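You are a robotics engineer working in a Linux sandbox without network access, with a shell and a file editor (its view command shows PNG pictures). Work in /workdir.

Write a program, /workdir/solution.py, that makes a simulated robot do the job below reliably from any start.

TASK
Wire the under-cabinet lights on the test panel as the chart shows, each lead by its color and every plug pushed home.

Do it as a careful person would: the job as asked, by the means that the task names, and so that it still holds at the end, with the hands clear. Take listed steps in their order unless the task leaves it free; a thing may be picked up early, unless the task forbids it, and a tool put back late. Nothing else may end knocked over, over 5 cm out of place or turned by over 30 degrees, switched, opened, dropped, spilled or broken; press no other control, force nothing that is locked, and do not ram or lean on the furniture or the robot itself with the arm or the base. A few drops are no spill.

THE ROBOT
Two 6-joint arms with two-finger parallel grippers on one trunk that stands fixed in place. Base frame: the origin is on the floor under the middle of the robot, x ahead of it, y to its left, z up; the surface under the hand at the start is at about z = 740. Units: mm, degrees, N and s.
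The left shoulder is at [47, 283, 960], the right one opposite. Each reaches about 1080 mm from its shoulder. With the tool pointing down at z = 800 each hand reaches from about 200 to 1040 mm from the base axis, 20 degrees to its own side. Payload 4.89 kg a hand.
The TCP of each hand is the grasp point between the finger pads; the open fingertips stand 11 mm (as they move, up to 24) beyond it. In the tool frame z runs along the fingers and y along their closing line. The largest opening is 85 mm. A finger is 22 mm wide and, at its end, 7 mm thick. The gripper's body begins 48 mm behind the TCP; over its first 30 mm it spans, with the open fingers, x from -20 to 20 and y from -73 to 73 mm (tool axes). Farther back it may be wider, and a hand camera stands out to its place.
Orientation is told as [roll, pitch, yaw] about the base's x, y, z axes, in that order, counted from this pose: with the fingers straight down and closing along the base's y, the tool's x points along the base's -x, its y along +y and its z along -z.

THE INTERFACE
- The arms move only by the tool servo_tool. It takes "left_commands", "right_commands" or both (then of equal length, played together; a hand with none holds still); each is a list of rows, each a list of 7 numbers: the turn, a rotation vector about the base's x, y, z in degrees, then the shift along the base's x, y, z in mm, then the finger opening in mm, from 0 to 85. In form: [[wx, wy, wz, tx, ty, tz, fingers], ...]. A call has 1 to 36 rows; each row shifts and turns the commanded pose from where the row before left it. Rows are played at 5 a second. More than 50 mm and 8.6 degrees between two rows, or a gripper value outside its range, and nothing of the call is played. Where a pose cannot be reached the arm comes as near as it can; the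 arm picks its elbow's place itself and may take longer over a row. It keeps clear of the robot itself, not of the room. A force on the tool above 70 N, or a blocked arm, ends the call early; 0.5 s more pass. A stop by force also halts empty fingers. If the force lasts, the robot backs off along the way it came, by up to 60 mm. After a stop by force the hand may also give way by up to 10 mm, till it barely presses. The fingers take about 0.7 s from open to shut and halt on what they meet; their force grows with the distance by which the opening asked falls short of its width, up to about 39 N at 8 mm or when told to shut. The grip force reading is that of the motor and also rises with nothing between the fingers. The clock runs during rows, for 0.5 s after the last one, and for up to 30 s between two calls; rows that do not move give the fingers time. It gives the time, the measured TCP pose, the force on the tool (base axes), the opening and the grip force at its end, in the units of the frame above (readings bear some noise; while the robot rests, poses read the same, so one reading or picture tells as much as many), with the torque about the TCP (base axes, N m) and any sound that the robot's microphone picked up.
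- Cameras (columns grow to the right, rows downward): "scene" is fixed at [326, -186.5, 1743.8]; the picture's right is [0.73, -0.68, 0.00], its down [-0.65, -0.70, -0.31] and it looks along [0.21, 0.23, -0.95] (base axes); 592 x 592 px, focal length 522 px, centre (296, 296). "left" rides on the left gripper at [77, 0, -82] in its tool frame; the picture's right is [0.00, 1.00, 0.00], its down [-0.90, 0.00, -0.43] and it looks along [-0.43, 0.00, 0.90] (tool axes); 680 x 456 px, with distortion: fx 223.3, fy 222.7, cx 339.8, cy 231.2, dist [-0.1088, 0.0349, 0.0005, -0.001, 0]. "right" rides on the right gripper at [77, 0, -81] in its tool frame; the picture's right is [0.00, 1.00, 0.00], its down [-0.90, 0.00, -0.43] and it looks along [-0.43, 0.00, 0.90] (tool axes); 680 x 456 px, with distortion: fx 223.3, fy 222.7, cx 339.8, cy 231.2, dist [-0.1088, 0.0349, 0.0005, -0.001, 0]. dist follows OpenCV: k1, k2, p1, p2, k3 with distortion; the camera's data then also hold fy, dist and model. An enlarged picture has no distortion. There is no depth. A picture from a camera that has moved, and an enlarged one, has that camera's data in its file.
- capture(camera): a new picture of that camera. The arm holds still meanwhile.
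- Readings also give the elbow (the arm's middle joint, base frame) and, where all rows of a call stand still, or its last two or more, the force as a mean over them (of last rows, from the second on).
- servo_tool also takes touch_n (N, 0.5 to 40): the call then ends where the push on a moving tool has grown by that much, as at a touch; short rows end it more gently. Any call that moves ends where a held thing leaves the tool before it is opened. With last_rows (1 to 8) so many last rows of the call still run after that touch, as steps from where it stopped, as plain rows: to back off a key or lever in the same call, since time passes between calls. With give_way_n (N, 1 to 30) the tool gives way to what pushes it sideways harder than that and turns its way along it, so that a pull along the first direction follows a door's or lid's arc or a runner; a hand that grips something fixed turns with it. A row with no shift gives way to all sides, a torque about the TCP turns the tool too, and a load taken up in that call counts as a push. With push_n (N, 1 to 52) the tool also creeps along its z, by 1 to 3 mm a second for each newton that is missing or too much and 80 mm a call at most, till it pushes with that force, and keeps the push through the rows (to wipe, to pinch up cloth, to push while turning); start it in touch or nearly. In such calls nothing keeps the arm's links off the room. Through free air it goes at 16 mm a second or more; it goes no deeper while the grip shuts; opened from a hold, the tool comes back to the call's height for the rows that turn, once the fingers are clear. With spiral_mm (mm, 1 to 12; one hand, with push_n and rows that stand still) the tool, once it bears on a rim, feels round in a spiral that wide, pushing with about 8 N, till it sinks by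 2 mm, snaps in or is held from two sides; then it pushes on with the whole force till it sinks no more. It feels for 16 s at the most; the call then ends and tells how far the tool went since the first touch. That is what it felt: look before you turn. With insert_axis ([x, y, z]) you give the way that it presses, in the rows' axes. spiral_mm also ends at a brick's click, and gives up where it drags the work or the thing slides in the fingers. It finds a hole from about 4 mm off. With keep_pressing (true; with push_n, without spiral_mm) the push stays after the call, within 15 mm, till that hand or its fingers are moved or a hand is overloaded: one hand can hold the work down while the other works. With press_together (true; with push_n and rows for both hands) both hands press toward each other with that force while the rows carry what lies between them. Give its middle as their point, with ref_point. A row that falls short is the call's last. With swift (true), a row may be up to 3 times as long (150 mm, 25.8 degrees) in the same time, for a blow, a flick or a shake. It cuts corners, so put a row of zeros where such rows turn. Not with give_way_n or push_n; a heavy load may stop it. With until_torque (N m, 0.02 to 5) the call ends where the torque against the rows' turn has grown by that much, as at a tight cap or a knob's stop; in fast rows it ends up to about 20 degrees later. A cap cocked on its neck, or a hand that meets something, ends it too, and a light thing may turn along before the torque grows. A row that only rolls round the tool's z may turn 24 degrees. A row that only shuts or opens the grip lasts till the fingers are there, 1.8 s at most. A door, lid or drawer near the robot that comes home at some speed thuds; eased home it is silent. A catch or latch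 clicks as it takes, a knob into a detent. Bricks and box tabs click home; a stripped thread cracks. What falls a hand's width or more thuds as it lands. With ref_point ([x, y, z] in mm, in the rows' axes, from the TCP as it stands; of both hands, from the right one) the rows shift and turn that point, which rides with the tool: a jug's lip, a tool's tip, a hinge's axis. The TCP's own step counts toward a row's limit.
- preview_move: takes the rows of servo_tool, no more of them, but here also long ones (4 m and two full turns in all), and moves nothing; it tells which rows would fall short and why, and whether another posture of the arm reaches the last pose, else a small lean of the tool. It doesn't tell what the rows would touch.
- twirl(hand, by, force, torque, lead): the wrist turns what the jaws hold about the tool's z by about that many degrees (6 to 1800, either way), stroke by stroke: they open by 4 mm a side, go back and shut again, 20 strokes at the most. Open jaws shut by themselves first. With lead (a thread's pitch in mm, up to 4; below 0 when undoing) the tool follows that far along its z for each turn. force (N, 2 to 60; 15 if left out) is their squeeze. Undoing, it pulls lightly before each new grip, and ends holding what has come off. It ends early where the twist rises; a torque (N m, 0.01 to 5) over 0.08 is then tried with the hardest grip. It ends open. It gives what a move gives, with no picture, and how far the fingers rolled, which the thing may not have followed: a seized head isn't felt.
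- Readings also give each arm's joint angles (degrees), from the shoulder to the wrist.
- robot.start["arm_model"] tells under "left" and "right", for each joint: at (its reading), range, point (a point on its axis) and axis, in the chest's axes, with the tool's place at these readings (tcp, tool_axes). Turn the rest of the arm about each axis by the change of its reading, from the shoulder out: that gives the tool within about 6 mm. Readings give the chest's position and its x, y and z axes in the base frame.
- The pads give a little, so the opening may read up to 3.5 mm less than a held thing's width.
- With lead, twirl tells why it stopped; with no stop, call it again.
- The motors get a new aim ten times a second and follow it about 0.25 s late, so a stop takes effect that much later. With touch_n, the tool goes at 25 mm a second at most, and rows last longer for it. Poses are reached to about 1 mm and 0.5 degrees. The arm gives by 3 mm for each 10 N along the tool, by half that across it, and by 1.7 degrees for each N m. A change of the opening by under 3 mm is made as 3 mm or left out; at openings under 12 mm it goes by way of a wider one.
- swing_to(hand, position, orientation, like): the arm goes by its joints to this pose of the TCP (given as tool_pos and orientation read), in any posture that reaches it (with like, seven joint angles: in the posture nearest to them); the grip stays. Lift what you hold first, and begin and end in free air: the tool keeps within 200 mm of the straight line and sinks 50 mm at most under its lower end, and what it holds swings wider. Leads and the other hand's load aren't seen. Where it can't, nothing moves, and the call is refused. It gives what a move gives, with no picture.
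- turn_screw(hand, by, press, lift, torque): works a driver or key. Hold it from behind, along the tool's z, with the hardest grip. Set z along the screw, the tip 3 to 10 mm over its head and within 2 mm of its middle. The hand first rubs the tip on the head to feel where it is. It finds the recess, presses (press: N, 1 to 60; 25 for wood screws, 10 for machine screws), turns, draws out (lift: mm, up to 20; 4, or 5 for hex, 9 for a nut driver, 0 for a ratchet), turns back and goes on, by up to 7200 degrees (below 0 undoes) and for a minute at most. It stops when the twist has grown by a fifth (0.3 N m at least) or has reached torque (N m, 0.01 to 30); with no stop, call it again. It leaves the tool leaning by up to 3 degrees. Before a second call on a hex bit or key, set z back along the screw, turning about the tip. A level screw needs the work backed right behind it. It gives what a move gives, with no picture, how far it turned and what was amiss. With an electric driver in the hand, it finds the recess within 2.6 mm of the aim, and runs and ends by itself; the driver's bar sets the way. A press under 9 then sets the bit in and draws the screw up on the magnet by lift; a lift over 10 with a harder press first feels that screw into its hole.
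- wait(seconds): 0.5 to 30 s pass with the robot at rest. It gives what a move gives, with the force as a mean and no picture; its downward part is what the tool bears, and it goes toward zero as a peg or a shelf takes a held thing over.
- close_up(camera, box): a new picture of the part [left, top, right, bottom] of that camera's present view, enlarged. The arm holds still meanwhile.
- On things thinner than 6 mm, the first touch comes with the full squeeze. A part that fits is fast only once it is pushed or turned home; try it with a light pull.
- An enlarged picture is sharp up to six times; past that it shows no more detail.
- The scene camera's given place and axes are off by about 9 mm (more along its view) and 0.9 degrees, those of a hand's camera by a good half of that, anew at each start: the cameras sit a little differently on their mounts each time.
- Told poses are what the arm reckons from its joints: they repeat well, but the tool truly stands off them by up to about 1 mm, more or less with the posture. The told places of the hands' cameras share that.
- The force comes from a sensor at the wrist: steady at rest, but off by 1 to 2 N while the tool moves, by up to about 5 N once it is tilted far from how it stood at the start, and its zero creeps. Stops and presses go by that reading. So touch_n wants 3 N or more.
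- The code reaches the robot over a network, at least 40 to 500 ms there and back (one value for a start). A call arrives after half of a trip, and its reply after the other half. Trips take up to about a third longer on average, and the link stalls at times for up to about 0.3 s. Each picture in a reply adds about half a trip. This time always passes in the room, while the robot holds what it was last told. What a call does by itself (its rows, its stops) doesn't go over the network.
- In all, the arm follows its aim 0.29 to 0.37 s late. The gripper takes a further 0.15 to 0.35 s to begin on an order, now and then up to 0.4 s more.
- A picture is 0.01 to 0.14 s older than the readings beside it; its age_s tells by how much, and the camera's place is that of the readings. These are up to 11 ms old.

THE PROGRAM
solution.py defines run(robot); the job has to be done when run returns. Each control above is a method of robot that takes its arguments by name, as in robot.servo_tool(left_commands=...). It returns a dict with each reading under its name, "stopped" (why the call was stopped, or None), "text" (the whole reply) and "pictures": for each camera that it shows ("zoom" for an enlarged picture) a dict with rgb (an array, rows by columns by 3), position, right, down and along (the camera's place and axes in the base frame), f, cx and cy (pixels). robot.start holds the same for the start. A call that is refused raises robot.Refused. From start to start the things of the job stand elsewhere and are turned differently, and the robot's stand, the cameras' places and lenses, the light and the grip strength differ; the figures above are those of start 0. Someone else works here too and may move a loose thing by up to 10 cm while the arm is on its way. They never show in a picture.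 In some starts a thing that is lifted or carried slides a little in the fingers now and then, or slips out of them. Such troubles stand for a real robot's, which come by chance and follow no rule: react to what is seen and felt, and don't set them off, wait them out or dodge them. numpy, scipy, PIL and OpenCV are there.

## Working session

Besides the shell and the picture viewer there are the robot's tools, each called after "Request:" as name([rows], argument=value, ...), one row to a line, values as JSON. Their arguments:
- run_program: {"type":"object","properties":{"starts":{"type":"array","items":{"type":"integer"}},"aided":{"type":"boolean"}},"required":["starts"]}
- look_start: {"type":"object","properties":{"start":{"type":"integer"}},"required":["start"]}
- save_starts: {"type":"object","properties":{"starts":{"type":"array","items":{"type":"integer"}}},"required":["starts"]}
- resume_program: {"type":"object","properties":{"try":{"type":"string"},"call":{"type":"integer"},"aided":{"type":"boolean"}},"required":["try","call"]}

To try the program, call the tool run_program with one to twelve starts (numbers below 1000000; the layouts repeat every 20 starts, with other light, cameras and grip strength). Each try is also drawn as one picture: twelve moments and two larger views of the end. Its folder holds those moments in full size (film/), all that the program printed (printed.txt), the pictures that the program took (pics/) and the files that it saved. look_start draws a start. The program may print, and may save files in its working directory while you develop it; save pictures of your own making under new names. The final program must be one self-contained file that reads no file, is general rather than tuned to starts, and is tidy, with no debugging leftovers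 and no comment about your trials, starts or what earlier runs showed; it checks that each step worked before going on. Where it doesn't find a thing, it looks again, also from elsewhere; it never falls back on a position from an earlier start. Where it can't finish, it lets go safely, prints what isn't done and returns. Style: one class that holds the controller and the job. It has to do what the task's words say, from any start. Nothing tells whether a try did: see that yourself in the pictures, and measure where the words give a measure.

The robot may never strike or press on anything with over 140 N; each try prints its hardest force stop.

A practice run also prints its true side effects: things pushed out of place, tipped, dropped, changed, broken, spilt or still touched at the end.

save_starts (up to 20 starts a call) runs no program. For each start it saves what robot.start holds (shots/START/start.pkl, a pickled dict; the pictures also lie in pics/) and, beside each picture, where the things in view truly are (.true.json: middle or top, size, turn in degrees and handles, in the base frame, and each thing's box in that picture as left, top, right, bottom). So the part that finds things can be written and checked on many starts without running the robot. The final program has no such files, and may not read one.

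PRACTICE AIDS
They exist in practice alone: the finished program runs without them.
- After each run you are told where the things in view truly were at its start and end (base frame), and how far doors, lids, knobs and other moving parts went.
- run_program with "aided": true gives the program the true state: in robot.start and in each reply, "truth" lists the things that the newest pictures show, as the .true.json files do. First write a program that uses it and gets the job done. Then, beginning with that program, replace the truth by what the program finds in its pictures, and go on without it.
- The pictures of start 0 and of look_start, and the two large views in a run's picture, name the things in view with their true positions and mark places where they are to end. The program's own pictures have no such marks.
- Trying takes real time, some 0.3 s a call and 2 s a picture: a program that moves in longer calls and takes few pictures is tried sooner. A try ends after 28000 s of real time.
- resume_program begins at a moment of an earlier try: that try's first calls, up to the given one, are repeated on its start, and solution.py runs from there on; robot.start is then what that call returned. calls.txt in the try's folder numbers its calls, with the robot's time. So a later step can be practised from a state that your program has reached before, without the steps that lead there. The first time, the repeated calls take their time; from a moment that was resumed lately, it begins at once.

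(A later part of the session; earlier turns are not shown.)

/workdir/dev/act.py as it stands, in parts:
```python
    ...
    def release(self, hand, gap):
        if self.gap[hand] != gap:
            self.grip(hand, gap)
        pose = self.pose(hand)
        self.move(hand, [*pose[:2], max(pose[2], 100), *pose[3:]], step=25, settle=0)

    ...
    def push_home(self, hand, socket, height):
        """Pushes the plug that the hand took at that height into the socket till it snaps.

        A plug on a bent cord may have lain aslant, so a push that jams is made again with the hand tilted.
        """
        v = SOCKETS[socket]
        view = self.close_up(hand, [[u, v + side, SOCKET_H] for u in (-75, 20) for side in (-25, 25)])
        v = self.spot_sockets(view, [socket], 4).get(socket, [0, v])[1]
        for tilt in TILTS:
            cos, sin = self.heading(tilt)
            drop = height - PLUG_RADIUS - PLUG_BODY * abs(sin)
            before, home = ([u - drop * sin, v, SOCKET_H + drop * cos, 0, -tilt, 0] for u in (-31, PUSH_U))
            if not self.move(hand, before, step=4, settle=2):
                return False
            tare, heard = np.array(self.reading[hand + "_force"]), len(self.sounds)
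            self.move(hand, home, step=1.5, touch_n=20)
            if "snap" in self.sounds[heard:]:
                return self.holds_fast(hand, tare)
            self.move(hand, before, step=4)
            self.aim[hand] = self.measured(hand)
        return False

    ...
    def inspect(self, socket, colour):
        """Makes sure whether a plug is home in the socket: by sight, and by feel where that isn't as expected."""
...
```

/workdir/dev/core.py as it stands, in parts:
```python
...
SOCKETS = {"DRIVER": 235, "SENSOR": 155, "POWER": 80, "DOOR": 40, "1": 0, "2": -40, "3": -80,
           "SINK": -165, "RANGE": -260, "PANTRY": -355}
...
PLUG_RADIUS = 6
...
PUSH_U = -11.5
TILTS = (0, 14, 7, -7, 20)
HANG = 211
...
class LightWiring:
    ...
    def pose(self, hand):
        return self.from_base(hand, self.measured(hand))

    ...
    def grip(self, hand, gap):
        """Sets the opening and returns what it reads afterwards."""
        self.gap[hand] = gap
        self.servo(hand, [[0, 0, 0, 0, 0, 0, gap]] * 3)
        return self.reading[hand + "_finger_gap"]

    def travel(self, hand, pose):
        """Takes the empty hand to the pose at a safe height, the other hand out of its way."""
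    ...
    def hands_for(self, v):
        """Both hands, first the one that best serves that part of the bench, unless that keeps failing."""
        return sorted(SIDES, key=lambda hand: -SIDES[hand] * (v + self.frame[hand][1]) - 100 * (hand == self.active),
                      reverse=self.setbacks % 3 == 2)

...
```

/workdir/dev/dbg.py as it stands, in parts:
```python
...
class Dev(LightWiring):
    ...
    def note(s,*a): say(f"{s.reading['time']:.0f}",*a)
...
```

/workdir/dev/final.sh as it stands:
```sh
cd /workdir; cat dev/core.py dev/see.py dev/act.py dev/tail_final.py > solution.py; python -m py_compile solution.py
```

```bash
cd /workdir && cat > dev/moved.py <<'E'
import sys,re,ast,numpy as np
for d in sys.argv[1:]:
    prev=None; act=None; yaws=[]; gaps=[]
    for l in open(d+'/log.txt'):
        w=l.split()
        if l.startswith('  '):
            continue
        if w[1] in('RELAY','PLUG','DRAW'): act=l.strip()
        if w[1]=='SURVEY':
            cur=[(p.strip()[0],np.array(ast.literal_eval(p[p.index('['):].strip()))) for p in re.sub(r'^.*? l\d+ ','',l).split('|')]
            if prev and act:
                ch=[(c,P) for c,P in prev if len(P) and not any(c==c2 and len(Q)==len(P) and all(np.linalg.norm(Q[:,:2]-p[:2],axis=1).min()<14 for p in P) for c2,Q in cur)]
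                new=[(c,P) for c,P in cur if len(P) and not any(c==c2 and len(Q)==len(P) and all(np.linalg.norm(Q[:,:2]-p[:2],axis=1).min()<14 for p in P) for c2,Q in prev)]
                if len(ch)>1: print(d[-2:],act,'|',[(c,P.tolist()) for c,P in ch],'->',[(c,P.tolist()) for c,P in new])
                if 'RELAY' in act: yaws+=[int(np.abs(P[:,2]).max()) for c,P in new if c==act.split()[2][0]][:1]
            prev=cur
    print(d[-2:],'lay yaws',yaws)
E
python dev/moved.py runs/016*; grep -v '^  ' runs/016_start47/log.txt | grep -v ' plug \| cord ' | sed -e 's/w [0-9]>[A-Z]* c[0-9]* \[\] | //g' | cut -c1-190 | sed -n 14,26p; cat runs/016*/log.txt | grep ' n2[0-9] \| n3[0-9] ' | grep -o 'gap [0-3]\.[0-9]' | sort | uniq -c | paste -s
```

```text
40 68 RELAY yellow [-221. -149.] 0 left -112 to [-306, 280] -90 | [('w', [[-62, -280, -21], [-79, -359, -21]]), ('y', [[-69, -227, -11], [-44, -146, -11]])] -> [('w', [[-90, -255, -21], [-79, -359, -29]]), ('y', [[-143, 319, 3], [-136, 242, 3]])]
40 184 RELAY white [-231.   30.] 0 left -90 to [-306, -30] -90 | [('w', [[-56, 39, -11], [-70, -46, -11]]), ('w', [[-150, 203, 23], [-121, 123, 25]])] -> [('w', [[-129, 84, 71], [-144, 194, 71]]), ('w', [[-152, -60, 1], [-168, 2, -9]])]
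40 263 RELAY white [-248.   49.] 8 left -95 to [-366, 120] -90 | [('w', [[-129, 85, 69], [-147, 191, 57]]), ('w', [[-152, -59, 3], [-169, 2, -9]])] -> [('w', [[-169, 84, 3], [-221, 171, 3]]), ('w', [[-183, 6, 9], [-152, -60, 3]])]
40 lay yaws [3, 71, 5, 3, 9, 11, 5, 5]
41 108 RELAY yellow [-202. -313.] 5 left -49 to [-366, 390] -90 | [('w', [[-80, -304, -1], [-81, -390, -5]]), ('y', [[-93, -168, 33], [-46, -239, 31]])] -> [('w', [[-103, -307, -1], [-81, -390, -7]]), ('y', [[-186, 428, -1], [-202, 349, -5]])]
41 lay yaws [3, 5, 9, 5, 11, 9, 11]
42 lay yaws [5, 9, 13, 11, 7, 13, 9]
43 lay yaws [9, 9, 9, 13, 5, 9]
44 279 RELAY white [-211.   95.] -1 left -48 to [-426, -150] -90 | [('w', [[-27, 125, 17], [-77, 194, 19]]), ('b', [[-50, 154, 7], [-78, 64, 3]])] -> [('w', [[-257, -123, -5], [-295, -176, 47]]), ('b', [[-80, 148, 1], [-77, 64, -5]])]
44 lay yaws [5, 17, 47, 11, 17, 3, 7]
45 73 RELAY yellow [-267. -285.] -1 right -68 to [-414, 90] -90 | [('w', [[-116, -303, -27], [-155, -378, -33]]), ('y', [[-96, -250, 23], [-135, -175, 21]])] -> [('w', [[-145, -297, -41], [-163, -367, -47]]), ('y', [[-254, 118, -11], [-245, 55, 5]])]
45 lay yaws [11, 9, 5, 9, 13, 27, 9]
46 308 RELAY black [-265.  108.] 0 left -99 to [-402, -230] -90 | [('w', [[-170, -78, -51]]), ('b', [[-89, 133, -5], [-96, 50, -7]])] -> [('w', [[-92, -24, 75]]), ('b', [[-241, -188, -5], [-227, -259, 3]])]
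46 lay yaws [7, 5, 5, 7, 3, 9]
47 lay yaws [3, 1, 83, 43, 15, 11, 15]
48 lay yaws [9, 9, 7, 11, 5]
49 lay yaws [7, 9, 7, 11, 9, 7, 5, 9, 9]
54 lay yaws [9, 9, 9, 7, 7, 15]
58 lay yaws [5, 13, 5, 1, 9, 11, 11]
253 PLUG white [-125.  -50.  -13.] -13 right RANGE
293 SURVEY 7 sb0 d0 l0 w  c5 [[-66, 125, -5], [-60, 210, -3]] | y  c2 [[-149, 329, 1], [-145, 265, -1]] | b  c2 [[-72, 92, -17], [-46, 173, -15]]
293 RELAY white [-113.  130.] -42 left -174 to [-402, 0] -90
336 SURVEY 8 sb0 d1 l1 w  c4 [[-92, 30, -7], [-330, 258, 83]] | y  c2 [[-150, 327, -1], [-146, 264, -1]] | b  c2 [[-74, 91, -17], [-39, 163, -21]]
336 RELAY white [-293.   67.] 0 left -52 to [-354, 0] -90
369 SURVEY 9 sb0 d2 l2 w  c3 [[-228, 16, -43], [-186, -30, 7]] | y  c2 [[-146, 264, -1], [-149, 327, -1]] | b  c2 [[-74, 91, -17], [-39, 163, -21]]
369 PLUG white [-228.   16.  -43.] -43 left 2
405 SURVEY 10 sb0 d0 l0 w 2 c3 [[-133, -48, 39]] | y  c2 [[-146, 264, -1], [-150, 328, 1]] | b  c3 [[-74, 91, -17], [-40, 164, -21]]
405 DRAW white [-176.  -83.] 86 left -138 to [-241.  -53.] -157
435 SURVEY 11 sb0 d1 l0 w 2 c3 [[-171, -53, 3]] | y  c2 [[-150, 327, -1], [-145, 264, -1]] | b  c2 [[-73, 90, -17], [-39, 163, -21]]
435 PLUG white [-171.  -53.    3.] 3 right SINK
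474 SURVEY 12 sb0 d0 l0 y  c2 [[-149, 328, -1], [-145, 264, -1]] | b  c2 [[-39, 164, -21], [-73, 91, -17]]
474 RELAY black [-218.  186.] 0 left -117 to [-306, 440] -90
      4 gap 1.2	      2 gap 1.3	      2 gap 1.5	      1 gap 1.6	      7 gap 1.9	      5 gap 2.0	      3 gap 2.3	     12 gap 2.4	     10 gap 2.5	     44 gap 2.8	     29 gap 2.9	     15 gap 3.1	     29 gap 3.2
```

```bash
cd /workdir && python - <<'E'
def sub(path, pairs):
    s=open(path).read()
    for a,b in pairs:
        assert s.count(a)==1,(path,a,s.count(a))
        s=s.replace(a,b)
    open(path,'w').write(s)
sub('dev/core.py',[("TILTS = (0, 14, 7, -7, 20)","TILTS = (0, 14, 21, 7, 27, -7, -14)")])
sub('dev/act.py',[("""            if not self.move(hand, before, step=4, settle=2):
""","""            if not self.move(hand, before, step=4, settle=2) or self.reading[hand + "_finger_gap"] < PLUG_RADIUS:
""")])
E
cat > dev/tail_fault.py <<'E'

class Faulty(Dev):
    drops=0; pulled=False
    def move(s,hand,*poses,**o):
        name=sys._getframe(1).f_code.co_name
        p={'relay':.17,'plug_in':.1,'draw_out':.1}.get(name,0)
        if s.gap[hand]==0 and s.reading[hand+'_finger_gap']>1 and s.drops<3 and s.rng.random()<p:
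            s.drops+=1; x=s.rng.uniform(.3,len(poses)) if len(poses)<8 else s.rng.uniform(.3,4.5); k=int(x)
            a=np.array(poses[k-1] if k else s.pose(hand),float); part=a+(np.array(poses[k],float)-a)*(x-k)
            super().move(hand,*poses[:k],part,**o); s.note('FAULT drop',name,part.round())
            s.grip(hand,16 if name!='plug_in' else 20); s.grip(hand,0)
            return False
        return super().move(hand,*poses,**o)
    def survey(s):
        if not s.pulled and len(s.seated)==s.when:
            s.pulled=True; so=s.rng.choice(sorted(s.seated)); v=SOCKETS[so]; h=s.hands_for(v)[0]; s.gap[h]=22
            s.travel(h,[-16,v,90,0,0,0]); s.move(h,[-16,v,49,0,0,0],step=4,touch_n=4); s.grip(h,0)
            s.move(h,[-45,v,49,0,0,0],step=3); s.release(h,22); s.note('FAULT pull',so,s.sounds)
            for so in sorted(s.seated,key=SOCKETS.get): s.inspect(so,s.seated[so])
        super().survey()
def run(robot):
    w=Faulty(robot); w.rng=np.random.default_rng(int(robot.start['pictures']['scene']['rgb'].sum())%100000)
    w.when=w.rng.choice([6,8,9,-1,-1,-1]); w.run()
E
cat dev/core.py dev/see.py dev/act.py dev/dbg.py dev/tail_fault.py > solution.py; python -m py_compile solution.py
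```

```text
(no output)
```

Request:
run_program(starts=[30,31,32,33,35,36,37,39])

```text
start 30: the program ran to its end; ended at 1134 s after 581 calls; force stops 0; side effects: none; picture: runs/017_start30/film.png
truly, at the start (base frame, mm): white link lead middle [472.0, 219.0, 743.0]; white barrel plug middle [586.0, 241.0, 746.0], turned -100.0 degrees; white barrel plug middle [570.0, 159.0, 746.0], turned -100.0 degrees; black link lead middle [509.0, 173.0, 742.0]; black barrel plug middle [620.0, 204.0, 746.0], turned -96.0 degrees; black barrel plug middle [612.0, 120.0, 746.0], turned -96.0 degrees; white link lead middle [477.0, -9.0, 743.0]; white barrel plug middle [576.0, 53.0, 746.0], turned -80.0 degrees; white barrel plug middle [590.0, -30.0, 746.0], turned -80.0 degrees; yellow link lead middle [426.0, -82.0, 742.0]; yellow barrel plug middle [517.0, -11.0, 746.0], turned -73.0 degrees; yellow barrel plug middle [541.0, -91.0, 746.0], turned -73.0 degrees; white link lead middle [493.0, -262.0, 742.0]; white barrel plug middle [597.0, -211.0, 746.0], turned -85.0 degrees; white barrel plug middle [604.0, -295.0, 746.0], turned -85.0 degrees; swivel spout middle [637.0, -490.0, 794.0], turned -90.0 degrees
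truly, at the end (base frame, mm): white link lead middle [549.0, -64.0, 754.0]; white barrel plug middle [656.0, 0.0, 770.0], turned -90.0 degrees; white barrel plug middle [656.0, -125.0, 770.0], turned -90.0 degrees; black link lead middle [550.0, 200.0, 755.0]; black barrel plug middle [656.0, 275.0, 770.0], turned -90.0 degrees; black barrel plug middle [656.0, 120.0, 770.0], turned -90.0 degrees; white link lead middle [568.0, -94.0, 756.0]; white barrel plug middle [656.0, -220.0, 770.0], turned 90.0 degrees; white barrel plug middle [656.0, 40.0, 770.0], turned 90.0 degrees; yellow link lead middle [549.0, 140.0, 753.0]; yellow barrel plug middle [656.0, 195.0, 770.0], turned -90.0 degrees; yellow barrel plug middle [656.0, 80.0, 770.0], turned -90.0 degrees; white link lead middle [570.0, -178.0, 752.0]; white barrel plug middle [656.0, -40.0, 770.0], turned -90.0 degrees; white barrel plug middle [656.0, -315.0, 770.0], turned -90.0 degrees; hot handle middle [494.0, -490.0, 787.0], turned -90.0 degrees

start 31: the program ran to its end; ended at 846 s after 403 calls; force stops 0; side effects: none; picture: runs/017_start31/film.png
truly, at the start (base frame, mm): white link lead middle [451.0, 355.0, 742.0]; white barrel plug middle [567.0, 365.0, 746.0], turned -106.0 degrees; white barrel plug middle [543.0, 285.0, 746.0], turned -106.0 degrees; black link lead middle [484.0, 148.0, 742.0]; black barrel plug middle [592.0, 182.0, 746.0], turned -91.0 degrees; black barrel plug middle [591.0, 99.0, 746.0], turned -96.0 degrees; white link lead middle [468.0, 16.0, 742.0]; white barrel plug middle [582.0, 35.0, 746.0], turned -97.0 degrees; white barrel plug middle [565.0, -46.0, 746.0], turned -103.0 degrees; yellow link lead middle [502.0, -117.0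, 742.0]; yellow barrel plug middle [617.0, -125.0, 746.0], turned -115.0 degrees; yellow barrel plug middle [581.0, -201.0, 746.0], turned -115.0 degrees; white link lead middle [442.0, -357.0, 742.0]; white barrel plug middle [521.0, -272.0, 746.0], turned -64.0 degrees; white barrel plug middle [557.0, -348.0, 746.0], turned -64.0 degrees; hot handle middle [494.0, -490.0, 787.0], turned -90.0 degrees
truly, at the end (base frame, mm): white link lead middle [549.0, -61.0, 754.0]; white barrel plug middle [656.0, 0.0, 770.0], turned -90.0 degrees; white barrel plug middle [656.0, -125.0, 770.0], turned -90.0 degrees; black link lead middle [550.0, 198.0, 754.0]; black barrel plug middle [656.0, 275.0, 770.0], turned -90.0 degrees; black barrel plug middle [656.0, 120.0, 770.0], turned -90.0 degrees; white link lead middle [570.0, -177.0, 752.0]; white barrel plug middle [656.0, -40.0, 770.0], turned -90.0 degrees; white barrel plug middle [656.0, -315.0, 770.0], turned -90.0 degrees; yellow link lead middle [548.0, 136.0, 753.0]; yellow barrel plug middle [656.0, 195.0, 770.0], turned -90.0 degrees; yellow barrel plug middle [656.0, 80.0, 770.0], turned -90.0 degrees; white link lead middle [565.0, -91.0, 753.0]; white barrel plug middle [656.0, 40.0, 770.0], turned -90.0 degrees; white barrel plug middle [656.0, -220.0, 770.0], turned -90.0 degrees; hot handle middle [494.0, -490.0, 787.0], turned -90.0 degrees
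truly, parts that move: scribing compass pencil leg turns from 0 (shut) to 60 (open) degrees: 14 at the start, 14 to 14 on the way, 14 at the end

start 32: the program ran to its end; ended at 814 s after 489 calls; force stops 0; side effects: none; picture: runs/017_start32/film.png
truly, at the start (base frame, mm): white link lead middle [491.0, 274.0, 743.0]; white barrel plug middle [599.0, 314.0, 746.0], turned -91.0 degrees; white barrel plug middle [598.0, 231.0, 746.0], turned -91.0 degrees; black link lead middle [536.0, 229.0, 742.0]; black barrel plug middle [644.0, 270.0, 746.0], turned -91.0 degrees; black barrel plug middle [644.0, 186.0, 746.0], turned -91.0 degrees; white link lead middle [536.0, 26.0, 743.0]; white barrel plug middle [646.0, 68.0, 746.0], turned -92.0 degrees; white barrel plug middle [641.0, -16.0, 746.0], turned -91.0 degrees; yellow link lead middle [517.0, -66.0, 743.0]; yellow barrel plug middle [626.0, -52.0, 746.0], turned -106.0 degrees; yellow barrel plug middle [616.0, -133.0, 746.0], turned -105.0 degrees; white link lead middle [513.0, -251.0, 742.0]; white barrel plug middle [629.0, -243.0, 746.0], turned -107.0 degrees; white barrel plug middle [604.0, -323.0, 746.0], turned -107.0 degrees; swivel spout middle [686.0, -440.0, 794.0], turned -90.0 degrees
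truly, at the end (base frame, mm): white link lead middle [615.0, -41.0, 753.0]; white barrel plug middle [706.0, 90.0, 770.0], turned -90.0 degrees; white barrel plug middle [706.0, -170.0, 770.0], turned -90.0 degrees; black link lead middle [600.0, 249.0, 754.0]; black barrel plug middle [706.0, 325.0, 770.0], turned -90.0 degrees; black barrel plug middle [706.0, 170.0, 770.0], turned -90.0 degrees; white link lead middle [620.0, -127.0, 752.0]; white barrel plug middle [706.0, 10.0, 770.0], turned -90.0 degrees; white barrel plug middle [706.0, -265.0, 770.0], turned -90.0 degrees; yellow link lead middle [598.0, 190.0, 753.0]; yellow barrel plug middle [706.0, 245.0, 770.0], turned -90.0 degrees; yellow barrel plug middle [706.0, 130.0, 770.0], turned -90.0 degrees; white link lead middle [601.0, -7.0, 756.0]; white barrel plug middle [706.0, -75.0, 770.0], turned 90.0 degrees; white barrel plug middle [706.0, 50.0, 770.0], turned 90.0 degrees; hot handle middle [544.0, -440.0, 787.0], turned -90.0 degrees

start 33: the program ran to its end; ended at 1262 s after 809 calls; force stops 0; side effects: none; picture: runs/017_start33/film.png
truly, at the start (base frame, mm): white link lead middle [474.0, 292.0, 742.0]; white barrel plug middle [588.0, 314.0, 746.0], turned -101.0 degrees; white barrel plug middle [573.0, 231.0, 746.0], turned -101.0 degrees; black link lead middle [489.0, 93.0, 742.0]; black barrel plug middle [564.0, 181.0, 746.0], turned -61.0 degrees; black barrel plug middle [604.0, 108.0, 746.0], turned -61.0 degrees; white link lead middle [506.0, -30.0, 744.0]; white barrel plug middle [608.0, 23.0, 746.0], turned -84.0 degrees; white barrel plug middle [618.0, -61.0, 746.0], turned -85.0 degrees; yellow link lead middle [442.0, -132.0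, 743.0]; yellow barrel plug middle [552.0, -114.0, 747.0], turned -108.0 degrees; yellow barrel plug middle [541.0, -197.0, 746.0], turned -101.0 degrees; white link lead middle [509.0, -285.0, 742.0]; white barrel plug middle [624.0, -274.0, 746.0], turned -106.0 degrees; white barrel plug middle [601.0, -355.0, 746.0], turned -106.0 degrees; hot handle middle [494.0, -490.0, 787.0], turned -90.0 degrees
truly, at the end (base frame, mm): white link lead middle [562.0, 194.0, 748.0]; white barrel plug middle [528.0, 186.0, 746.0], turned 108.0 degrees; white barrel plug middle [565.0, 89.0, 746.0], turned -139.0 degrees; black link lead middle [306.0, -193.0, 742.0]; black barrel plug middle [415.0, -151.0, 746.0], turned -83.0 degrees; black barrel plug middle [413.0, -219.0, 746.0], turned -81.0 degrees; white link lead middle [549.0, -72.0, 753.0]; white barrel plug middle [656.0, 0.0, 770.0], turned -90.0 degrees; white barrel plug middle [656.0, -125.0, 770.0], turned -89.0 degrees; yellow link lead middle [549.0, 136.0, 753.0]; yellow barrel plug middle [656.0, 195.0, 770.0], turned -90.0 degrees; yellow barrel plug middle [656.0, 80.0, 770.0], turned -90.0 degrees; white link lead middle [570.0, -177.0, 752.0]; white barrel plug middle [656.0, -40.0, 770.0], turned -90.0 degrees; white barrel plug middle [656.0, -315.0, 770.0], turned -90.0 degrees; hot handle middle [494.0, -490.0, 787.0], turned -90.0 degrees
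Not done: the white lead from 1 to RANGE.
Not done: the black lead from DRIVER to POWER.

start 35: the program ran to its end; ended at 1049 s after 664 calls; force stops 0; side effects: none; picture: runs/017_start35/film.png
truly, at the start (base frame, mm): white link lead middle [454.0, 306.0, 742.0]; white barrel plug middle [572.0, 317.0, 746.0], turned -99.0 degrees; white barrel plug middle [548.0, 248.0, 746.0], turned -103.0 degrees; black link lead middle [479.0, 182.0, 742.0]; black barrel plug middle [595.0, 184.0, 746.0], turned -105.0 degrees; black barrel plug middle [565.0, 106.0, 746.0], turned -111.0 degrees; white link lead middle [501.0, -16.0, 743.0]; white barrel plug middle [591.0, 57.0, 746.0], turned -72.0 degrees; white barrel plug middle [616.0, -24.0, 746.0], turned -73.0 degrees; yellow link lead middle [500.0, -120.0, 743.0]; yellow barrel plug middle [606.0, -79.0, 746.0], turned -91.0 degrees; yellow barrel plug middle [609.0, -163.0, 746.0], turned -90.0 degrees; white link lead middle [488.0, -381.0, 742.0]; white barrel plug middle [566.0, -297.0, 746.0], turned -63.0 degrees; white barrel plug middle [604.0, -371.0, 746.0], turned -63.0 degrees; hot handle middle [494.0, -490.0, 787.0], turned -90.0 degrees
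truly, at the end (base frame, mm): white link lead middle [551.0, -63.0, 753.0]; white barrel plug middle [656.0, 0.0, 769.0], turned -90.0 degrees; white barrel plug middle [656.0, -125.0, 769.0], turned -90.0 degrees; black link lead middle [551.0, 200.0, 754.0]; black barrel plug middle [656.0, 275.0, 770.0], turned -90.0 degrees; black barrel plug middle [656.0, 120.0, 770.0], turned -90.0 degrees; white link lead middle [567.0, -95.0, 755.0]; white barrel plug middle [656.0, -220.0, 770.0], turned 90.0 degrees; white barrel plug middle [656.0, 40.0, 770.0], turned 90.0 degrees; yellow link lead middle [549.0, 136.0, 753.0]; yellow barrel plug middle [656.0, 195.0, 770.0], turned -90.0 degrees; yellow barrel plug middle [656.0, 80.0, 770.0], turned -90.0 degrees; white link lead middle [570.0, -178.0, 752.0]; white barrel plug middle [656.0, -40.0, 770.0], turned -90.0 degrees; white barrel plug middle [656.0, -315.0, 770.0], turned -90.0 degrees; hot handle middle [494.0, -490.0, 787.0], turned -90.0 degrees

start 36: the program ran to its end; ended at 934 s after 521 calls; force stops 0; side effects: none; picture: runs/017_start36/film.png
truly, at the start (base frame, mm): white link lead middle [532.0, 199.0, 742.0]; white barrel plug middle [639.0, 243.0, 746.0], turned -89.0 degrees; white barrel plug middle [641.0, 159.0, 746.0], turned -89.0 degrees; black link lead middle [599.0, 180.0, 743.0]; black barrel plug middle [715.0, 204.0, 746.0], turned -103.0 degrees; black barrel plug middle [697.0, 123.0, 746.0], turned -103.0 degrees; white link lead middle [578.0, -16.0, 742.0]; white barrel plug middle [683.0, 32.0, 746.0], turned -87.0 degrees; white barrel plug middle [688.0, -51.0, 746.0], turned -87.0 degrees; yellow link lead middle [588.0, -150.0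, 742.0]; yellow barrel plug middle [703.0, -139.0, 746.0], turned -106.0 degrees; yellow barrel plug middle [680.0, -220.0, 746.0], turned -106.0 degrees; white link lead middle [562.0, -292.0, 742.0]; white barrel plug middle [678.0, -279.0, 746.0], turned -105.0 degrees; white barrel plug middle [656.0, -360.0, 746.0], turned -105.0 degrees; swivel spout middle [736.0, -490.0, 794.0], turned -90.0 degrees
truly, at the end (base frame, mm): white link lead middle [649.0, -61.0, 755.0]; white barrel plug middle [756.0, 0.0, 770.0], turned -90.0 degrees; white barrel plug middle [756.0, -125.0, 770.0], turned -90.0 degrees; black link lead middle [650.0, 194.0, 754.0]; black barrel plug middle [756.0, 275.0, 770.0], turned -90.0 degrees; black barrel plug middle [756.0, 120.0, 770.0], turned -90.0 degrees; white link lead middle [665.0, -89.0, 753.0]; white barrel plug middle [756.0, 40.0, 770.0], turned -90.0 degrees; white barrel plug middle [756.0, -220.0, 770.0], turned -90.0 degrees; yellow link lead middle [649.0, 141.0, 754.0]; yellow barrel plug middle [756.0, 195.0, 770.0], turned -90.0 degrees; yellow barrel plug middle [756.0, 80.0, 770.0], turned -90.0 degrees; white link lead middle [670.0, -178.0, 753.0]; white barrel plug middle [756.0, -40.0, 770.0], turned -90.0 degrees; white barrel plug middle [756.0, -315.0, 770.0], turned -90.0 degrees; hot handle middle [594.0, -490.0, 787.0], turned -90.0 degrees

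start 37: the program ran to its end; ended at 1073 s after 562 calls; force stops 0; side effects: none; picture: runs/017_start37/film.png
truly, at the start (base frame, mm): white link lead middle [479.0, 420.0, 742.0]; white barrel plug middle [593.0, 396.0, 746.0], turned -123.0 degrees; white barrel plug middle [547.0, 326.0, 746.0], turned -123.0 degrees; black link lead middle [476.0, 142.0, 743.0]; black barrel plug middle [592.0, 147.0, 746.0], turned -109.0 degrees; black barrel plug middle [565.0, 67.0, 747.0], turned -110.0 degrees; white link lead middle [572.0, 54.0, 742.0]; white barrel plug middle [681.0, 93.0, 746.0], turned -92.0 degrees; white barrel plug middle [679.0, 9.0, 746.0], turned -92.0 degrees; yellow link lead middle [515.0, -69.0, 742.0]; yellow barrel plug middle [630.0, -79.0, 746.0], turned -116.0 degrees; yellow barrel plug middle [593.0, -154.0, 746.0], turned -116.0 degrees; white link lead middle [499.0, -273.0, 742.0]; white barrel plug middle [589.0, -201.0, 746.0], turned -73.0 degrees; white barrel plug middle [614.0, -281.0, 746.0], turned -73.0 degrees; swivel spout middle [686.0, -440.0, 794.0], turned -90.0 degrees
truly, at the end (base frame, mm): white link lead middle [599.0, -10.0, 753.0]; white barrel plug middle [706.0, 50.0, 770.0], turned -90.0 degrees; white barrel plug middle [706.0, -75.0, 770.0], turned -90.0 degrees; black link lead middle [600.0, 248.0, 758.0]; black barrel plug middle [706.0, 170.0, 770.0], turned 90.0 degrees; black barrel plug middle [706.0, 325.0, 770.0], turned 90.0 degrees; white link lead middle [615.0, -39.0, 753.0]; white barrel plug middle [706.0, 90.0, 770.0], turned -90.0 degrees; white barrel plug middle [706.0, -170.0, 770.0], turned -90.0 degrees; yellow link lead middle [598.0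, 191.0, 753.0]; yellow barrel plug middle [706.0, 245.0, 770.0], turned -90.0 degrees; yellow barrel plug middle [706.0, 130.0, 770.0], turned -90.0 degrees; white link lead middle [620.0, -128.0, 752.0]; white barrel plug middle [706.0, 10.0, 770.0], turned -90.0 degrees; white barrel plug middle [706.0, -265.0, 770.0], turned -90.0 degrees; hot handle middle [544.0, -440.0, 787.0], turned -90.0 degrees

start 39: the program ran to its end; ended at 807 s after 459 calls; force stops 0; side effects: none; picture: runs/017_start39/film.png
truly, at the start (base frame, mm): white link lead middle [541.0, 408.0, 742.0]; white barrel plug middle [656.0, 394.0, 746.0], turned -118.0 degrees; white barrel plug middle [617.0, 320.0, 746.0], turned -118.0 degrees; black link lead middle [479.0, 71.0, 742.0]; black barrel plug middle [580.0, 128.0, 746.0], turned -82.0 degrees; black barrel plug middle [592.0, 45.0, 746.0], turned -82.0 degrees; white link lead middle [545.0, 55.0, 743.0]; white barrel plug middle [649.0, 107.0, 746.0], turned -84.0 degrees; white barrel plug middle [657.0, 23.0, 746.0], turned -84.0 degrees; yellow link lead middle [553.0, -105.0, 742.0]; yellow barrel plug middle [640.0, -29.0, 746.0], turned -70.0 degrees; yellow barrel plug middle [669.0, -108.0, 746.0], turned -70.0 degrees; white link lead middle [540.0, -279.0, 742.0]; white barrel plug middle [651.0, -247.0, 746.0], turned -95.0 degrees; white barrel plug middle [644.0, -331.0, 746.0], turned -95.0 degrees; hot handle middle [544.0, -440.0, 787.0], turned -90.0 degrees
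truly, at the end (base frame, mm): white link lead middle [599.0, -11.0, 753.0]; white barrel plug middle [706.0, 50.0, 770.0], turned -90.0 degrees; white barrel plug middle [706.0, -75.0, 770.0], turned -90.0 degrees; black link lead middle [601.0, 244.0, 754.0]; black barrel plug middle [706.0, 325.0, 770.0], turned -90.0 degrees; black barrel plug middle [706.0, 170.0, 770.0], turned -90.0 degrees; white link lead middle [619.0, -127.0, 752.0]; white barrel plug middle [706.0, 10.0, 770.0], turned -90.0 degrees; white barrel plug middle [706.0, -265.0, 770.0], turned -90.0 degrees; yellow link lead middle [598.0, 190.0, 753.0]; yellow barrel plug middle [706.0, 245.0, 770.0], turned -90.0 degrees; yellow barrel plug middle [706.0, 130.0, 770.0], turned -90.0 degrees; white link lead middle [615.0, -40.0, 753.0]; white barrel plug middle [706.0, 90.0, 770.0], turned -90.0 degrees; white barrel plug middle [706.0, -170.0, 770.0], turned -90.0 degrees; hot handle middle [544.0, -440.0, 787.0], turned -90.0 degrees
```

```bash
cd /workdir; ls; ls dev runs | head -120; wc -l dev/core.py dev/see.py dev/act.py dev/tail_final.py; cat dev/final.sh dev/tail_fault.py
```

```text
__pycache__
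cache
dev
pics
runs
shots
solution.py
start0
dev:
act.py
base.py
brief.sh
build.sh
cache.py
core.py
dbg.py
final.sh
geo.py
hands.py
hp.py
mont.py
moved.py
off.py
old
res.py
see.py
t1.py
t10.py
t2.py
t3.py
t4.py
t5.py
t6.py
t7.py
t8.py
t9.py
tail.py
tail_collect.py
tail_e1.py
tail_e2.py
tail_e3.py
tail_fault.py
tail_final.py
tail_x.py
v2

runs:
002_start0
003_start0
003_start11
004_start0
005_start0
005_start11
005_start18
005_start5
006_start3
006_start5
007_start13
008_start3
008_start5
009_start20
009_start21
009_start22
009_start24
009_start26
009_start27
010_start28
010_start29
010_start30
010_start31
010_start32
010_start33
010_start34
010_start35
010_start36
010_start37
010_start38
010_start39
011_start28
012_start28
013_start28
014_start34
015_start34
016_start40
016_start41
016_start42
016_start43
016_start44
016_start45
016_start46
016_start47
016_start48
016_start49
016_start54
016_start58
017_start30
017_start31
017_start32
017_start33
017_start35
017_start36
017_start37
017_start39
  339 dev/core.py
  205 dev/see.py
  462 dev/act.py
    4 dev/tail_final.py
 1010 total
cd /workdir; cat dev/core.py dev/see.py dev/act.py dev/tail_final.py > solution.py; python -m py_compile solution.py

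class Faulty(Dev):
    drops=0; pulled=False
    def move(s,hand,*poses,**o):
        name=sys._getframe(1).f_code.co_name
        p={'relay':.17,'plug_in':.1,'draw_out':.1}.get(name,0)
        if s.gap[hand]==0 and s.reading[hand+'_finger_gap']>1 and s.drops<3 and s.rng.random()<p:
            s.drops+=1; x=s.rng.uniform(.3,len(poses)) if len(poses)<8 else s.rng.uniform(.3,4.5); k=int(x)
            a=np.array(poses[k-1] if k else s.pose(hand),float); part=a+(np.array(poses[k],float)-a)*(x-k)
            super().move(hand,*poses[:k],part,**o); s.note('FAULT drop',name,part.round())
            s.grip(hand,16 if name!='plug_in' else 20); s.grip(hand,0)
            return False
        return super().move(hand,*poses,**o)
    def survey(s):
        if not s.pulled and len(s.seated)==s.when:
            s.pulled=True; so=s.rng.choice(sorted(s.seated)); v=SOCKETS[so]; h=s.hands_for(v)[0]; s.gap[h]=22
            s.travel(h,[-16,v,90,0,0,0]); s.move(h,[-16,v,49,0,0,0],step=4,touch_n=4); s.grip(h,0)
            s.move(h,[-45,v,49,0,0,0],step=3); s.release(h,22); s.note('FAULT pull',so,s.sounds)
            for so in sorted(s.seated,key=SOCKETS.get): s.inspect(so,s.seated[so])
        super().survey()
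def run(robot):
    w=Faulty(robot); w.rng=np.random.default_rng(int(robot.start['pictures']['scene']['rgb'].sum())%100000)
    w.when=w.rng.choice([6,8,9,-1,-1,-1]); w.run()
```

```bash
cd /workdir; grep -v '^  ' runs/017_start33/log.txt | cut -c1-220 | head -250; ls runs/017_start33
```

```text
37 calib left True [669.9  41.5 739.7   0. ] [ 0.8 -6.   1.9 -0.3 -0.1 -0.1]
69 calib right True [ 6.693e+02  4.130e+01  7.394e+02 -1.000e-01] [-0.8  0.9 -1.1  0.1 -0.1 -0.3]
73 SURVEY 1 sb0 d0 l0 w  c4 [[-59, -17, 7], [-49, -102, 3]] | w  c2 [[-96, 192, -11], [-80, 274, -9]] | w  c3 [[-44, -316, -17], [-66, -398, -21]] | y  c3 [[-128, -237, -13], [-118, -154, -17]] | b  c2 [[-105, 141, 31], 
73 RELAY white [-225.  -80.] 0 left -72 to [-306, 390] -90
94 cord [0. 0.]
103 FAULT drop relay [-52. 390. 274.   0.   0. -90.]
113 SURVEY 2 sb1 d1 l0 w  c2 [[-96, 192, -11], [-81, 275, -7]] | w  c4 [[-44, -315, -15], [-67, -397, -21]] | w  c3 [[-74, 376, -29], [-66, 442, -27]] | y  c2 [[-100, -156, -29], [-128, -235, -25]] | b  c2 [[-66, 69, 27]
113 RELAY yellow [-269. -127.] 0 left -115 to [-426, 150] -90
132 cord [ 0.5 -0.2]
153 SURVEY 3 sb0 d2 l0 w  c2 [[-96, 192, -11], [-81, 274, -9]] | w  c4 [[-44, -315, -15], [-67, -397, -21]] | w  c3 [[-74, 376, -29], [-66, 442, -27]] | y  c3 [[-270, 182, -9], [-262, 122, 9]] | b  c2 [[-65, 69, 29], [-1
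153 PLUG white [ -67. -397.  -21.] -21 right PANTRY
165 plug [ -66.9 -397.   -21. ] [ -66.4 -395.2  -16. ] 0.96
197 SURVEY 4 sb0 d0 l0 w PANTRY c3 [[-43, -315, -17]] | w  c2 [[-96, 192, -11], [-80, 274, -9]] | w  c2 [[-74, 374, -31], [-66, 441, -27]] | y  c3 [[-270, 182, -9], [-262, 122, 9]] | b  c3 [[-105, 141, 33], [-66, 68, 27]
197 PLUG white [ -43. -315.  -17.] -17 right 3
204 plug [ -43.  -315.4  -17. ] [ -43.7 -313.7  -15.5] 0.94
238 SURVEY 5 sb0 d0 l0 w 3>PANTRY c3 [] | w  c2 [[-96, 192, -11], [-80, 274, -7]] | w  c3 [[-74, 374, -31], [-66, 441, -27]] | y  c2 [[-270, 181, -11], [-262, 122, 9]] | b  c2 [[-105, 141, 31], [-65, 68, 27]]
238 RELAY black [-236.   20.] 0 right -62 to [-414, -230] -90
254 cord [-0.4 -0.2]
274 SURVEY 6 sb0 d1 l0 w 3>PANTRY c3 [] | w  c2 [[-96, 192, -11], [-80, 275, -7]] | w  c3 [[-74, 375, -31], [-66, 442, -27]] | y  c3 [[-270, 182, -9], [-262, 122, 9]] | b  c2 [[-259, -190, -7], [-257, -258, 11]]
274 RELAY white [-257.  264.] 0 left -91 to [-306, 20] -90
295 cord [0. 0.]
314 SURVEY 7 sb0 d2 l1 w 3>PANTRY c3 [] | w  c3 [[-148, -15, 9], [-139, 56, -5]] | w  c3 [[-74, 376, -29], [-66, 442, -27]] | y  c3 [[-270, 182, -9], [-262, 122, 9]] | b  c2 [[-259, -191, -7], [-257, -258, 11]]
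314 PLUG white [-139.   56.   -5.] -5 left 1
323 plug [-138.5   55.6   -5. ] [-137.5   55.4   -4.5] 0.9
332 FAULT drop plug_in [-142.   56.   47.   -0.   -0.   -5.]
348 inspect [-18   0   0] [-27.  -9.  -6.] 0.0
351 SURVEY 8 sb1 d3 l1 w 3>PANTRY c3 [] | w  c3 [[-148, -15, 9], [-139, 53, -1]] | w  c3 [[-75, 376, -29], [-67, 441, -27]] | y  c3 [[-271, 182, -9], [-263, 122, 9]] | b  c2 [[-260, -191, -7], [-258, -258, 11]]
351 PLUG white [-139.   53.   -1.] -1 left 1
360 plug [-138.5   52.6   -1. ] [-136.8   52.4   -1.5] 0.91
389 SURVEY 9 sb0 d0 l0 w 3>PANTRY c4 [] | w 1 c3 [[-119, -36, -7]] | w  c3 [[-75, 374, -31], [-67, 441, -27]] | y  c3 [[-271, 182, -9], [-263, 122, 9]] | b  c2 [[-259, -191, -5], [-257, -259, 11]]
389 PLUG white [-119.  -36.   -7.] -7 right RANGE
402 plug [-118.6  -35.9   -7. ] [-117.1  -35.4   -8. ] 0.83
435 SURVEY 10 sb0 d0 l0 w 3>PANTRY c3 [] | w 1>RANGE c3 [] | w  c3 [[-74, 376, -29], [-66, 441, -27]] | y  c3 [[-270, 182, -9], [-262, 122, 9]] | b  c2 [[-259, -191, -7], [-257, -259, 11]]
435 RELAY white [-228.  479.] 0 left -100 to [-354, 0] -90
456 cord [0. 0.]
477 SURVEY 11 sb0 d1 l1 w 3>PANTRY c4 [] | w 1>RANGE c3 [] | w  c2 [[-192, 35, -5], [-192, -36, 5]] | y  c3 [[-271, 182, -9], [-263, 122, 9]] | b  c2 [[-259, -191, -7], [-257, -258, 11]]
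477 PLUG white [-192.   35.   -5.] -5 left 2
485 plug [-192.2   34.7   -5. ] [-190.2   34.7   -6. ] 0.85
517 SURVEY 12 sb0 d0 l0 w 3>PANTRY c4 [] | w 1>RANGE c3 [] | w 2 c3 [[-165, -71, -53]] | y  c3 [[-271, 182, -9], [-263, 122, 9]] | b  c2 [[-259, -191, -7], [-257, -258, 11]]
517 PLUG white [-165.  -71.  -53.] -53 right SINK
530 plug [-165.4  -70.7  -53. ] [-164.6  -71.5  -54.5] 0.91
557 SURVEY 13 sb0 d0 l0 w 3>PANTRY c4 [] | w 1>RANGE c3 [] | w 2>SINK c2 [] | y  c3 [[-270, 182, -9], [-262, 122, 9]] | b  c2 [[-259, -191, -7], [-257, -258, 11]]
557 RELAY yellow [-435.  151.] 0 left -93 to [-306, 180] -90
577 cord [-0.5  0. ]
585 FAULT drop relay [-51. 180. 270.  -0.  -0. -90.]
596 SURVEY 14 sb1 d1 l1 w 3>PANTRY c4 [] | w 1>RANGE c4 [] | w 2>SINK c3 [] | y  c2 [[-67, 154, -9], [-64, 221, -5]] | b  c2 [[-259, -191, -7], [-258, -258, 11]]
596 PLUG yellow [-67. 154.  -9.] -9 left DOOR
604 plug [-66.9 154.1  -9. ] [-65.6 154.3  -9.5] 0.94
635 SURVEY 15 sb0 d0 l0 w 3>PANTRY c4 [] | w 1>RANGE c4 [] | w 2>SINK c3 [] | y DOOR c2 [[-61, 218, 31]] | b  c2 [[-259, -191, -7], [-257, -259, 11]]
635 PLUG yellow [-61. 218.  31.] 31 left SENSOR
644 plug [-60.9 217.7  31. ] [-60.4 218.   29. ] 0.92
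687 FAULT pull 1 ['pop']
694 inspect [ -18 -355    0] [ -13.2 -354.8    0. ] 0.97
696 inspect [ -18 -260    0] [ -13.2 -259.8   -1. ] 0.97
698 inspect [ -18 -165    0] [ -13.8 -164.8   -2. ] 0.94
700 inspect [-18 -80   0] [-14.  -79.5   2. ] 0.93
701 inspect [-18 -40   0] [-14. -40.   1.] 0.93
703 inspect [-18   0   0] [-26.8   6.5   6. ] 0.28
713 PRESS 1 0 False
722 inspect [-18  40   0] [-13.2  40.   -1. ] 0.94
724 inspect [-18 155   0] [-13.5 155.2   1. ] 0.97
727 SURVEY 16 sb0 d0 l0 w 3>PANTRY c5 [] | w 2>SINK c3 [] | w RANGE c2 [[-39, -1, 49]] | y SENSOR>DOOR c3 [] | b  c2 [[-259, -191, -7], [-257, -259, 11]]
727 DRAW white [-109.  -65.] 78 left -143 to [-274. -212.] -196
745 cord [ 0.3 -0.4]
773 inspect [ -18 -355    0] [ -13.  -354.8   -1. ] 0.97
775 inspect [ -18 -260    0] [  -9. -259.   -6.] 0.03
785 PRESS RANGE 0 False
787 inspect [ -18 -165    0] [ -13.8 -165.2   -1. ] 0.95
789 inspect [-18 -80   0] [-13.5 -79.5   2. ] 0.96
790 inspect [-18 -40   0] [-13.8 -40.    1. ] 0.94
799 inspect [-18  40   0] [-13.5  40.2  -1. ] 0.94
801 inspect [-18 155   0] [-13.2 155.2   0. ] 0.93
826 SURVEY 19 sb0 d1 l0 w 3>PANTRY c4 [] | w 2>SINK c5 [] | y SENSOR>DOOR c3 [] | b  c3 [[-255, -190, 11], [-257, -259, 11]]
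854 SURVEY 22 sb1 d2 l0 w 3>PANTRY c4 [] | w 2>SINK c3 [] | y SENSOR>DOOR c3 [] | b  c2 [[-255, -190, 9], [-257, -258, 11]]
883 SURVEY 25 sb2 d3 l0 w 3>PANTRY c4 [] | w 2>SINK c3 [] | y SENSOR>DOOR c3 [] | b  c2 [[-255, -190, 11], [-257, -258, 11]]
912 SURVEY 28 sb3 d4 l0 w 3>PANTRY c4 [] | w 2>SINK c3 [] | y SENSOR>DOOR c3 [] | b  c3 [[-255, -190, 9], [-258, -258, 11]]
940 SURVEY 31 sb4 d5 l0 w 3>PANTRY c4 [] | w 2>SINK c4 [] | y SENSOR>DOOR c3 [] | b  c2 [[-255, -190, 11], [-257, -258, 11]]
969 SURVEY 34 sb5 d6 l0 w 3>PANTRY c4 [] | w 2>SINK c3 [] | y SENSOR>DOOR c3 [] | b  c3 [[-255, -190, 11], [-257, -259, 11]]
997 SURVEY 37 sb6 d7 l0 w 3>PANTRY c4 [] | w 2>SINK c4 [] | y SENSOR>DOOR c3 [] | b  c3 [[-255, -190, 9], [-257, -258, 11]]
1026 SURVEY 40 sb7 d8 l0 w 3>PANTRY c4 [] | w 2>SINK c3 [] | y SENSOR>DOOR c3 [] | b  c3 [[-255, -190, 9], [-257, -258, 11]]
1053 SURVEY 43 sb8 d9 l0 w 3>PANTRY c4 [] | w 2>SINK c4 [] | y SENSOR>DOOR c3 [] | b  c3 [[-255, -191, 9], [-257, -259, 11]]
1081 SURVEY 46 sb9 d10 l0 w 3>PANTRY c4 [] | w 2>SINK c3 [] | y SENSOR>DOOR c3 [] | b  c3 [[-255, -191, 9], [-257, -259, 11]]
1109 SURVEY 49 sb10 d11 l0 w 3>PANTRY c4 [] | w 2>SINK c3 [] | y SENSOR>DOOR c3 [] | b  c2 [[-255, -190, 11], [-258, -259, 11]]
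1136 SURVEY 52 sb11 d12 l0 w 3>PANTRY c4 [] | w 2>SINK c3 [] | y SENSOR>DOOR c3 [] | b  c3 [[-255, -190, 9], [-257, -258, 11]]
1164 SURVEY 55 sb12 d13 l0 w 3>PANTRY c4 [] | w 2>SINK c3 [] | y SENSOR>DOOR c3 [] | b  c3 [[-255, -190, 11], [-258, -259, 11]]
1192 SURVEY 58 sb13 d14 l0 w 3>PANTRY c4 [] | w 2>SINK c3 [] | y SENSOR>DOOR c3 [] | b  c3 [[-255, -191, 9], [-257, -259, 11]]
1220 SURVEY 61 sb14 d15 l0 w 3>PANTRY c4 [] | w 2>SINK c4 [] | y SENSOR>DOOR c3 [] | b  c3 [[-255, -191, 9], [-257, -259, 11]]
1249 SURVEY 64 sb15 d16 l0 w 3>PANTRY c4 [] | w 2>SINK c3 [] | y SENSOR>DOOR c3 [] | b  c2 [[-255, -190, 11], [-257, -259, 11]]
calls.txt
film
film.png
log.txt
pics
printed.txt
solution.py
st01.pkl
st02.pkl
st03.pkl
st04.pkl
st05.pkl
st06.pkl
st07.pkl
st08.pkl
st09.pkl
st10.pkl
st11.pkl
st12.pkl
st13.pkl
st14.pkl
st15.pkl
st16.pkl
st19.pkl
st22.pkl
st25.pkl
st28.pkl
st31.pkl
st34.pkl
st37.pkl
st40.pkl
st43.pkl
st46.pkl
st49.pkl
st52.pkl
st55.pkl
st58.pkl
st61.pkl
st64.pkl
sv01.pkl
sv01.png
sv02.pkl
sv02.png
sv03.pkl
sv03.png
sv04.pkl
sv04.png
sv05.pkl
sv05.png
sv06.pkl
sv06.png
sv07.pkl
sv07.png
sv08.pkl
sv08.png
sv09.pkl
sv09.png
sv10.pkl
sv10.png
sv11.pkl
sv11.png
sv12.pkl
sv12.png
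sv13.pkl
sv13.png
sv14.pkl
sv14.png
sv15.pkl
sv15.png
sv16.pkl
sv16.png
sv17.pkl
sv18.pkl
sv19.pkl
sv19.png
sv20.pkl
sv21.pkl
sv22.pkl
sv22.png
sv23.pkl
sv24.pkl
sv25.pkl
sv25.png
sv26.pkl
sv27.pkl
sv28.pkl
sv28.png
sv29.pkl
sv30.pkl
sv31.pkl
sv31.png
sv32.pkl
sv33.pkl
sv34.pkl
sv34.png
sv35.pkl
sv36.pkl
sv37.pkl
sv37.png
sv38.pkl
sv39.pkl
sv40.pkl
sv40.png
sv41.pkl
sv42.pkl
sv43.pkl
sv43.png
sv44.pkl
sv45.pkl
sv46.pkl
sv46.png
sv47.pkl
sv48.pkl
sv49.pkl
sv49.png
sv50.pkl
sv51.pkl
sv52.pkl
sv52.png
sv53.pkl
sv54.pkl
sv55.pkl
sv55.png
sv56.pkl
sv57.pkl
sv58.pkl
sv58.png
sv59.pkl
sv60.pkl
sv61.pkl
sv61.png
sv62.pkl
sv63.pkl
sv64.pkl
sv64.png
```

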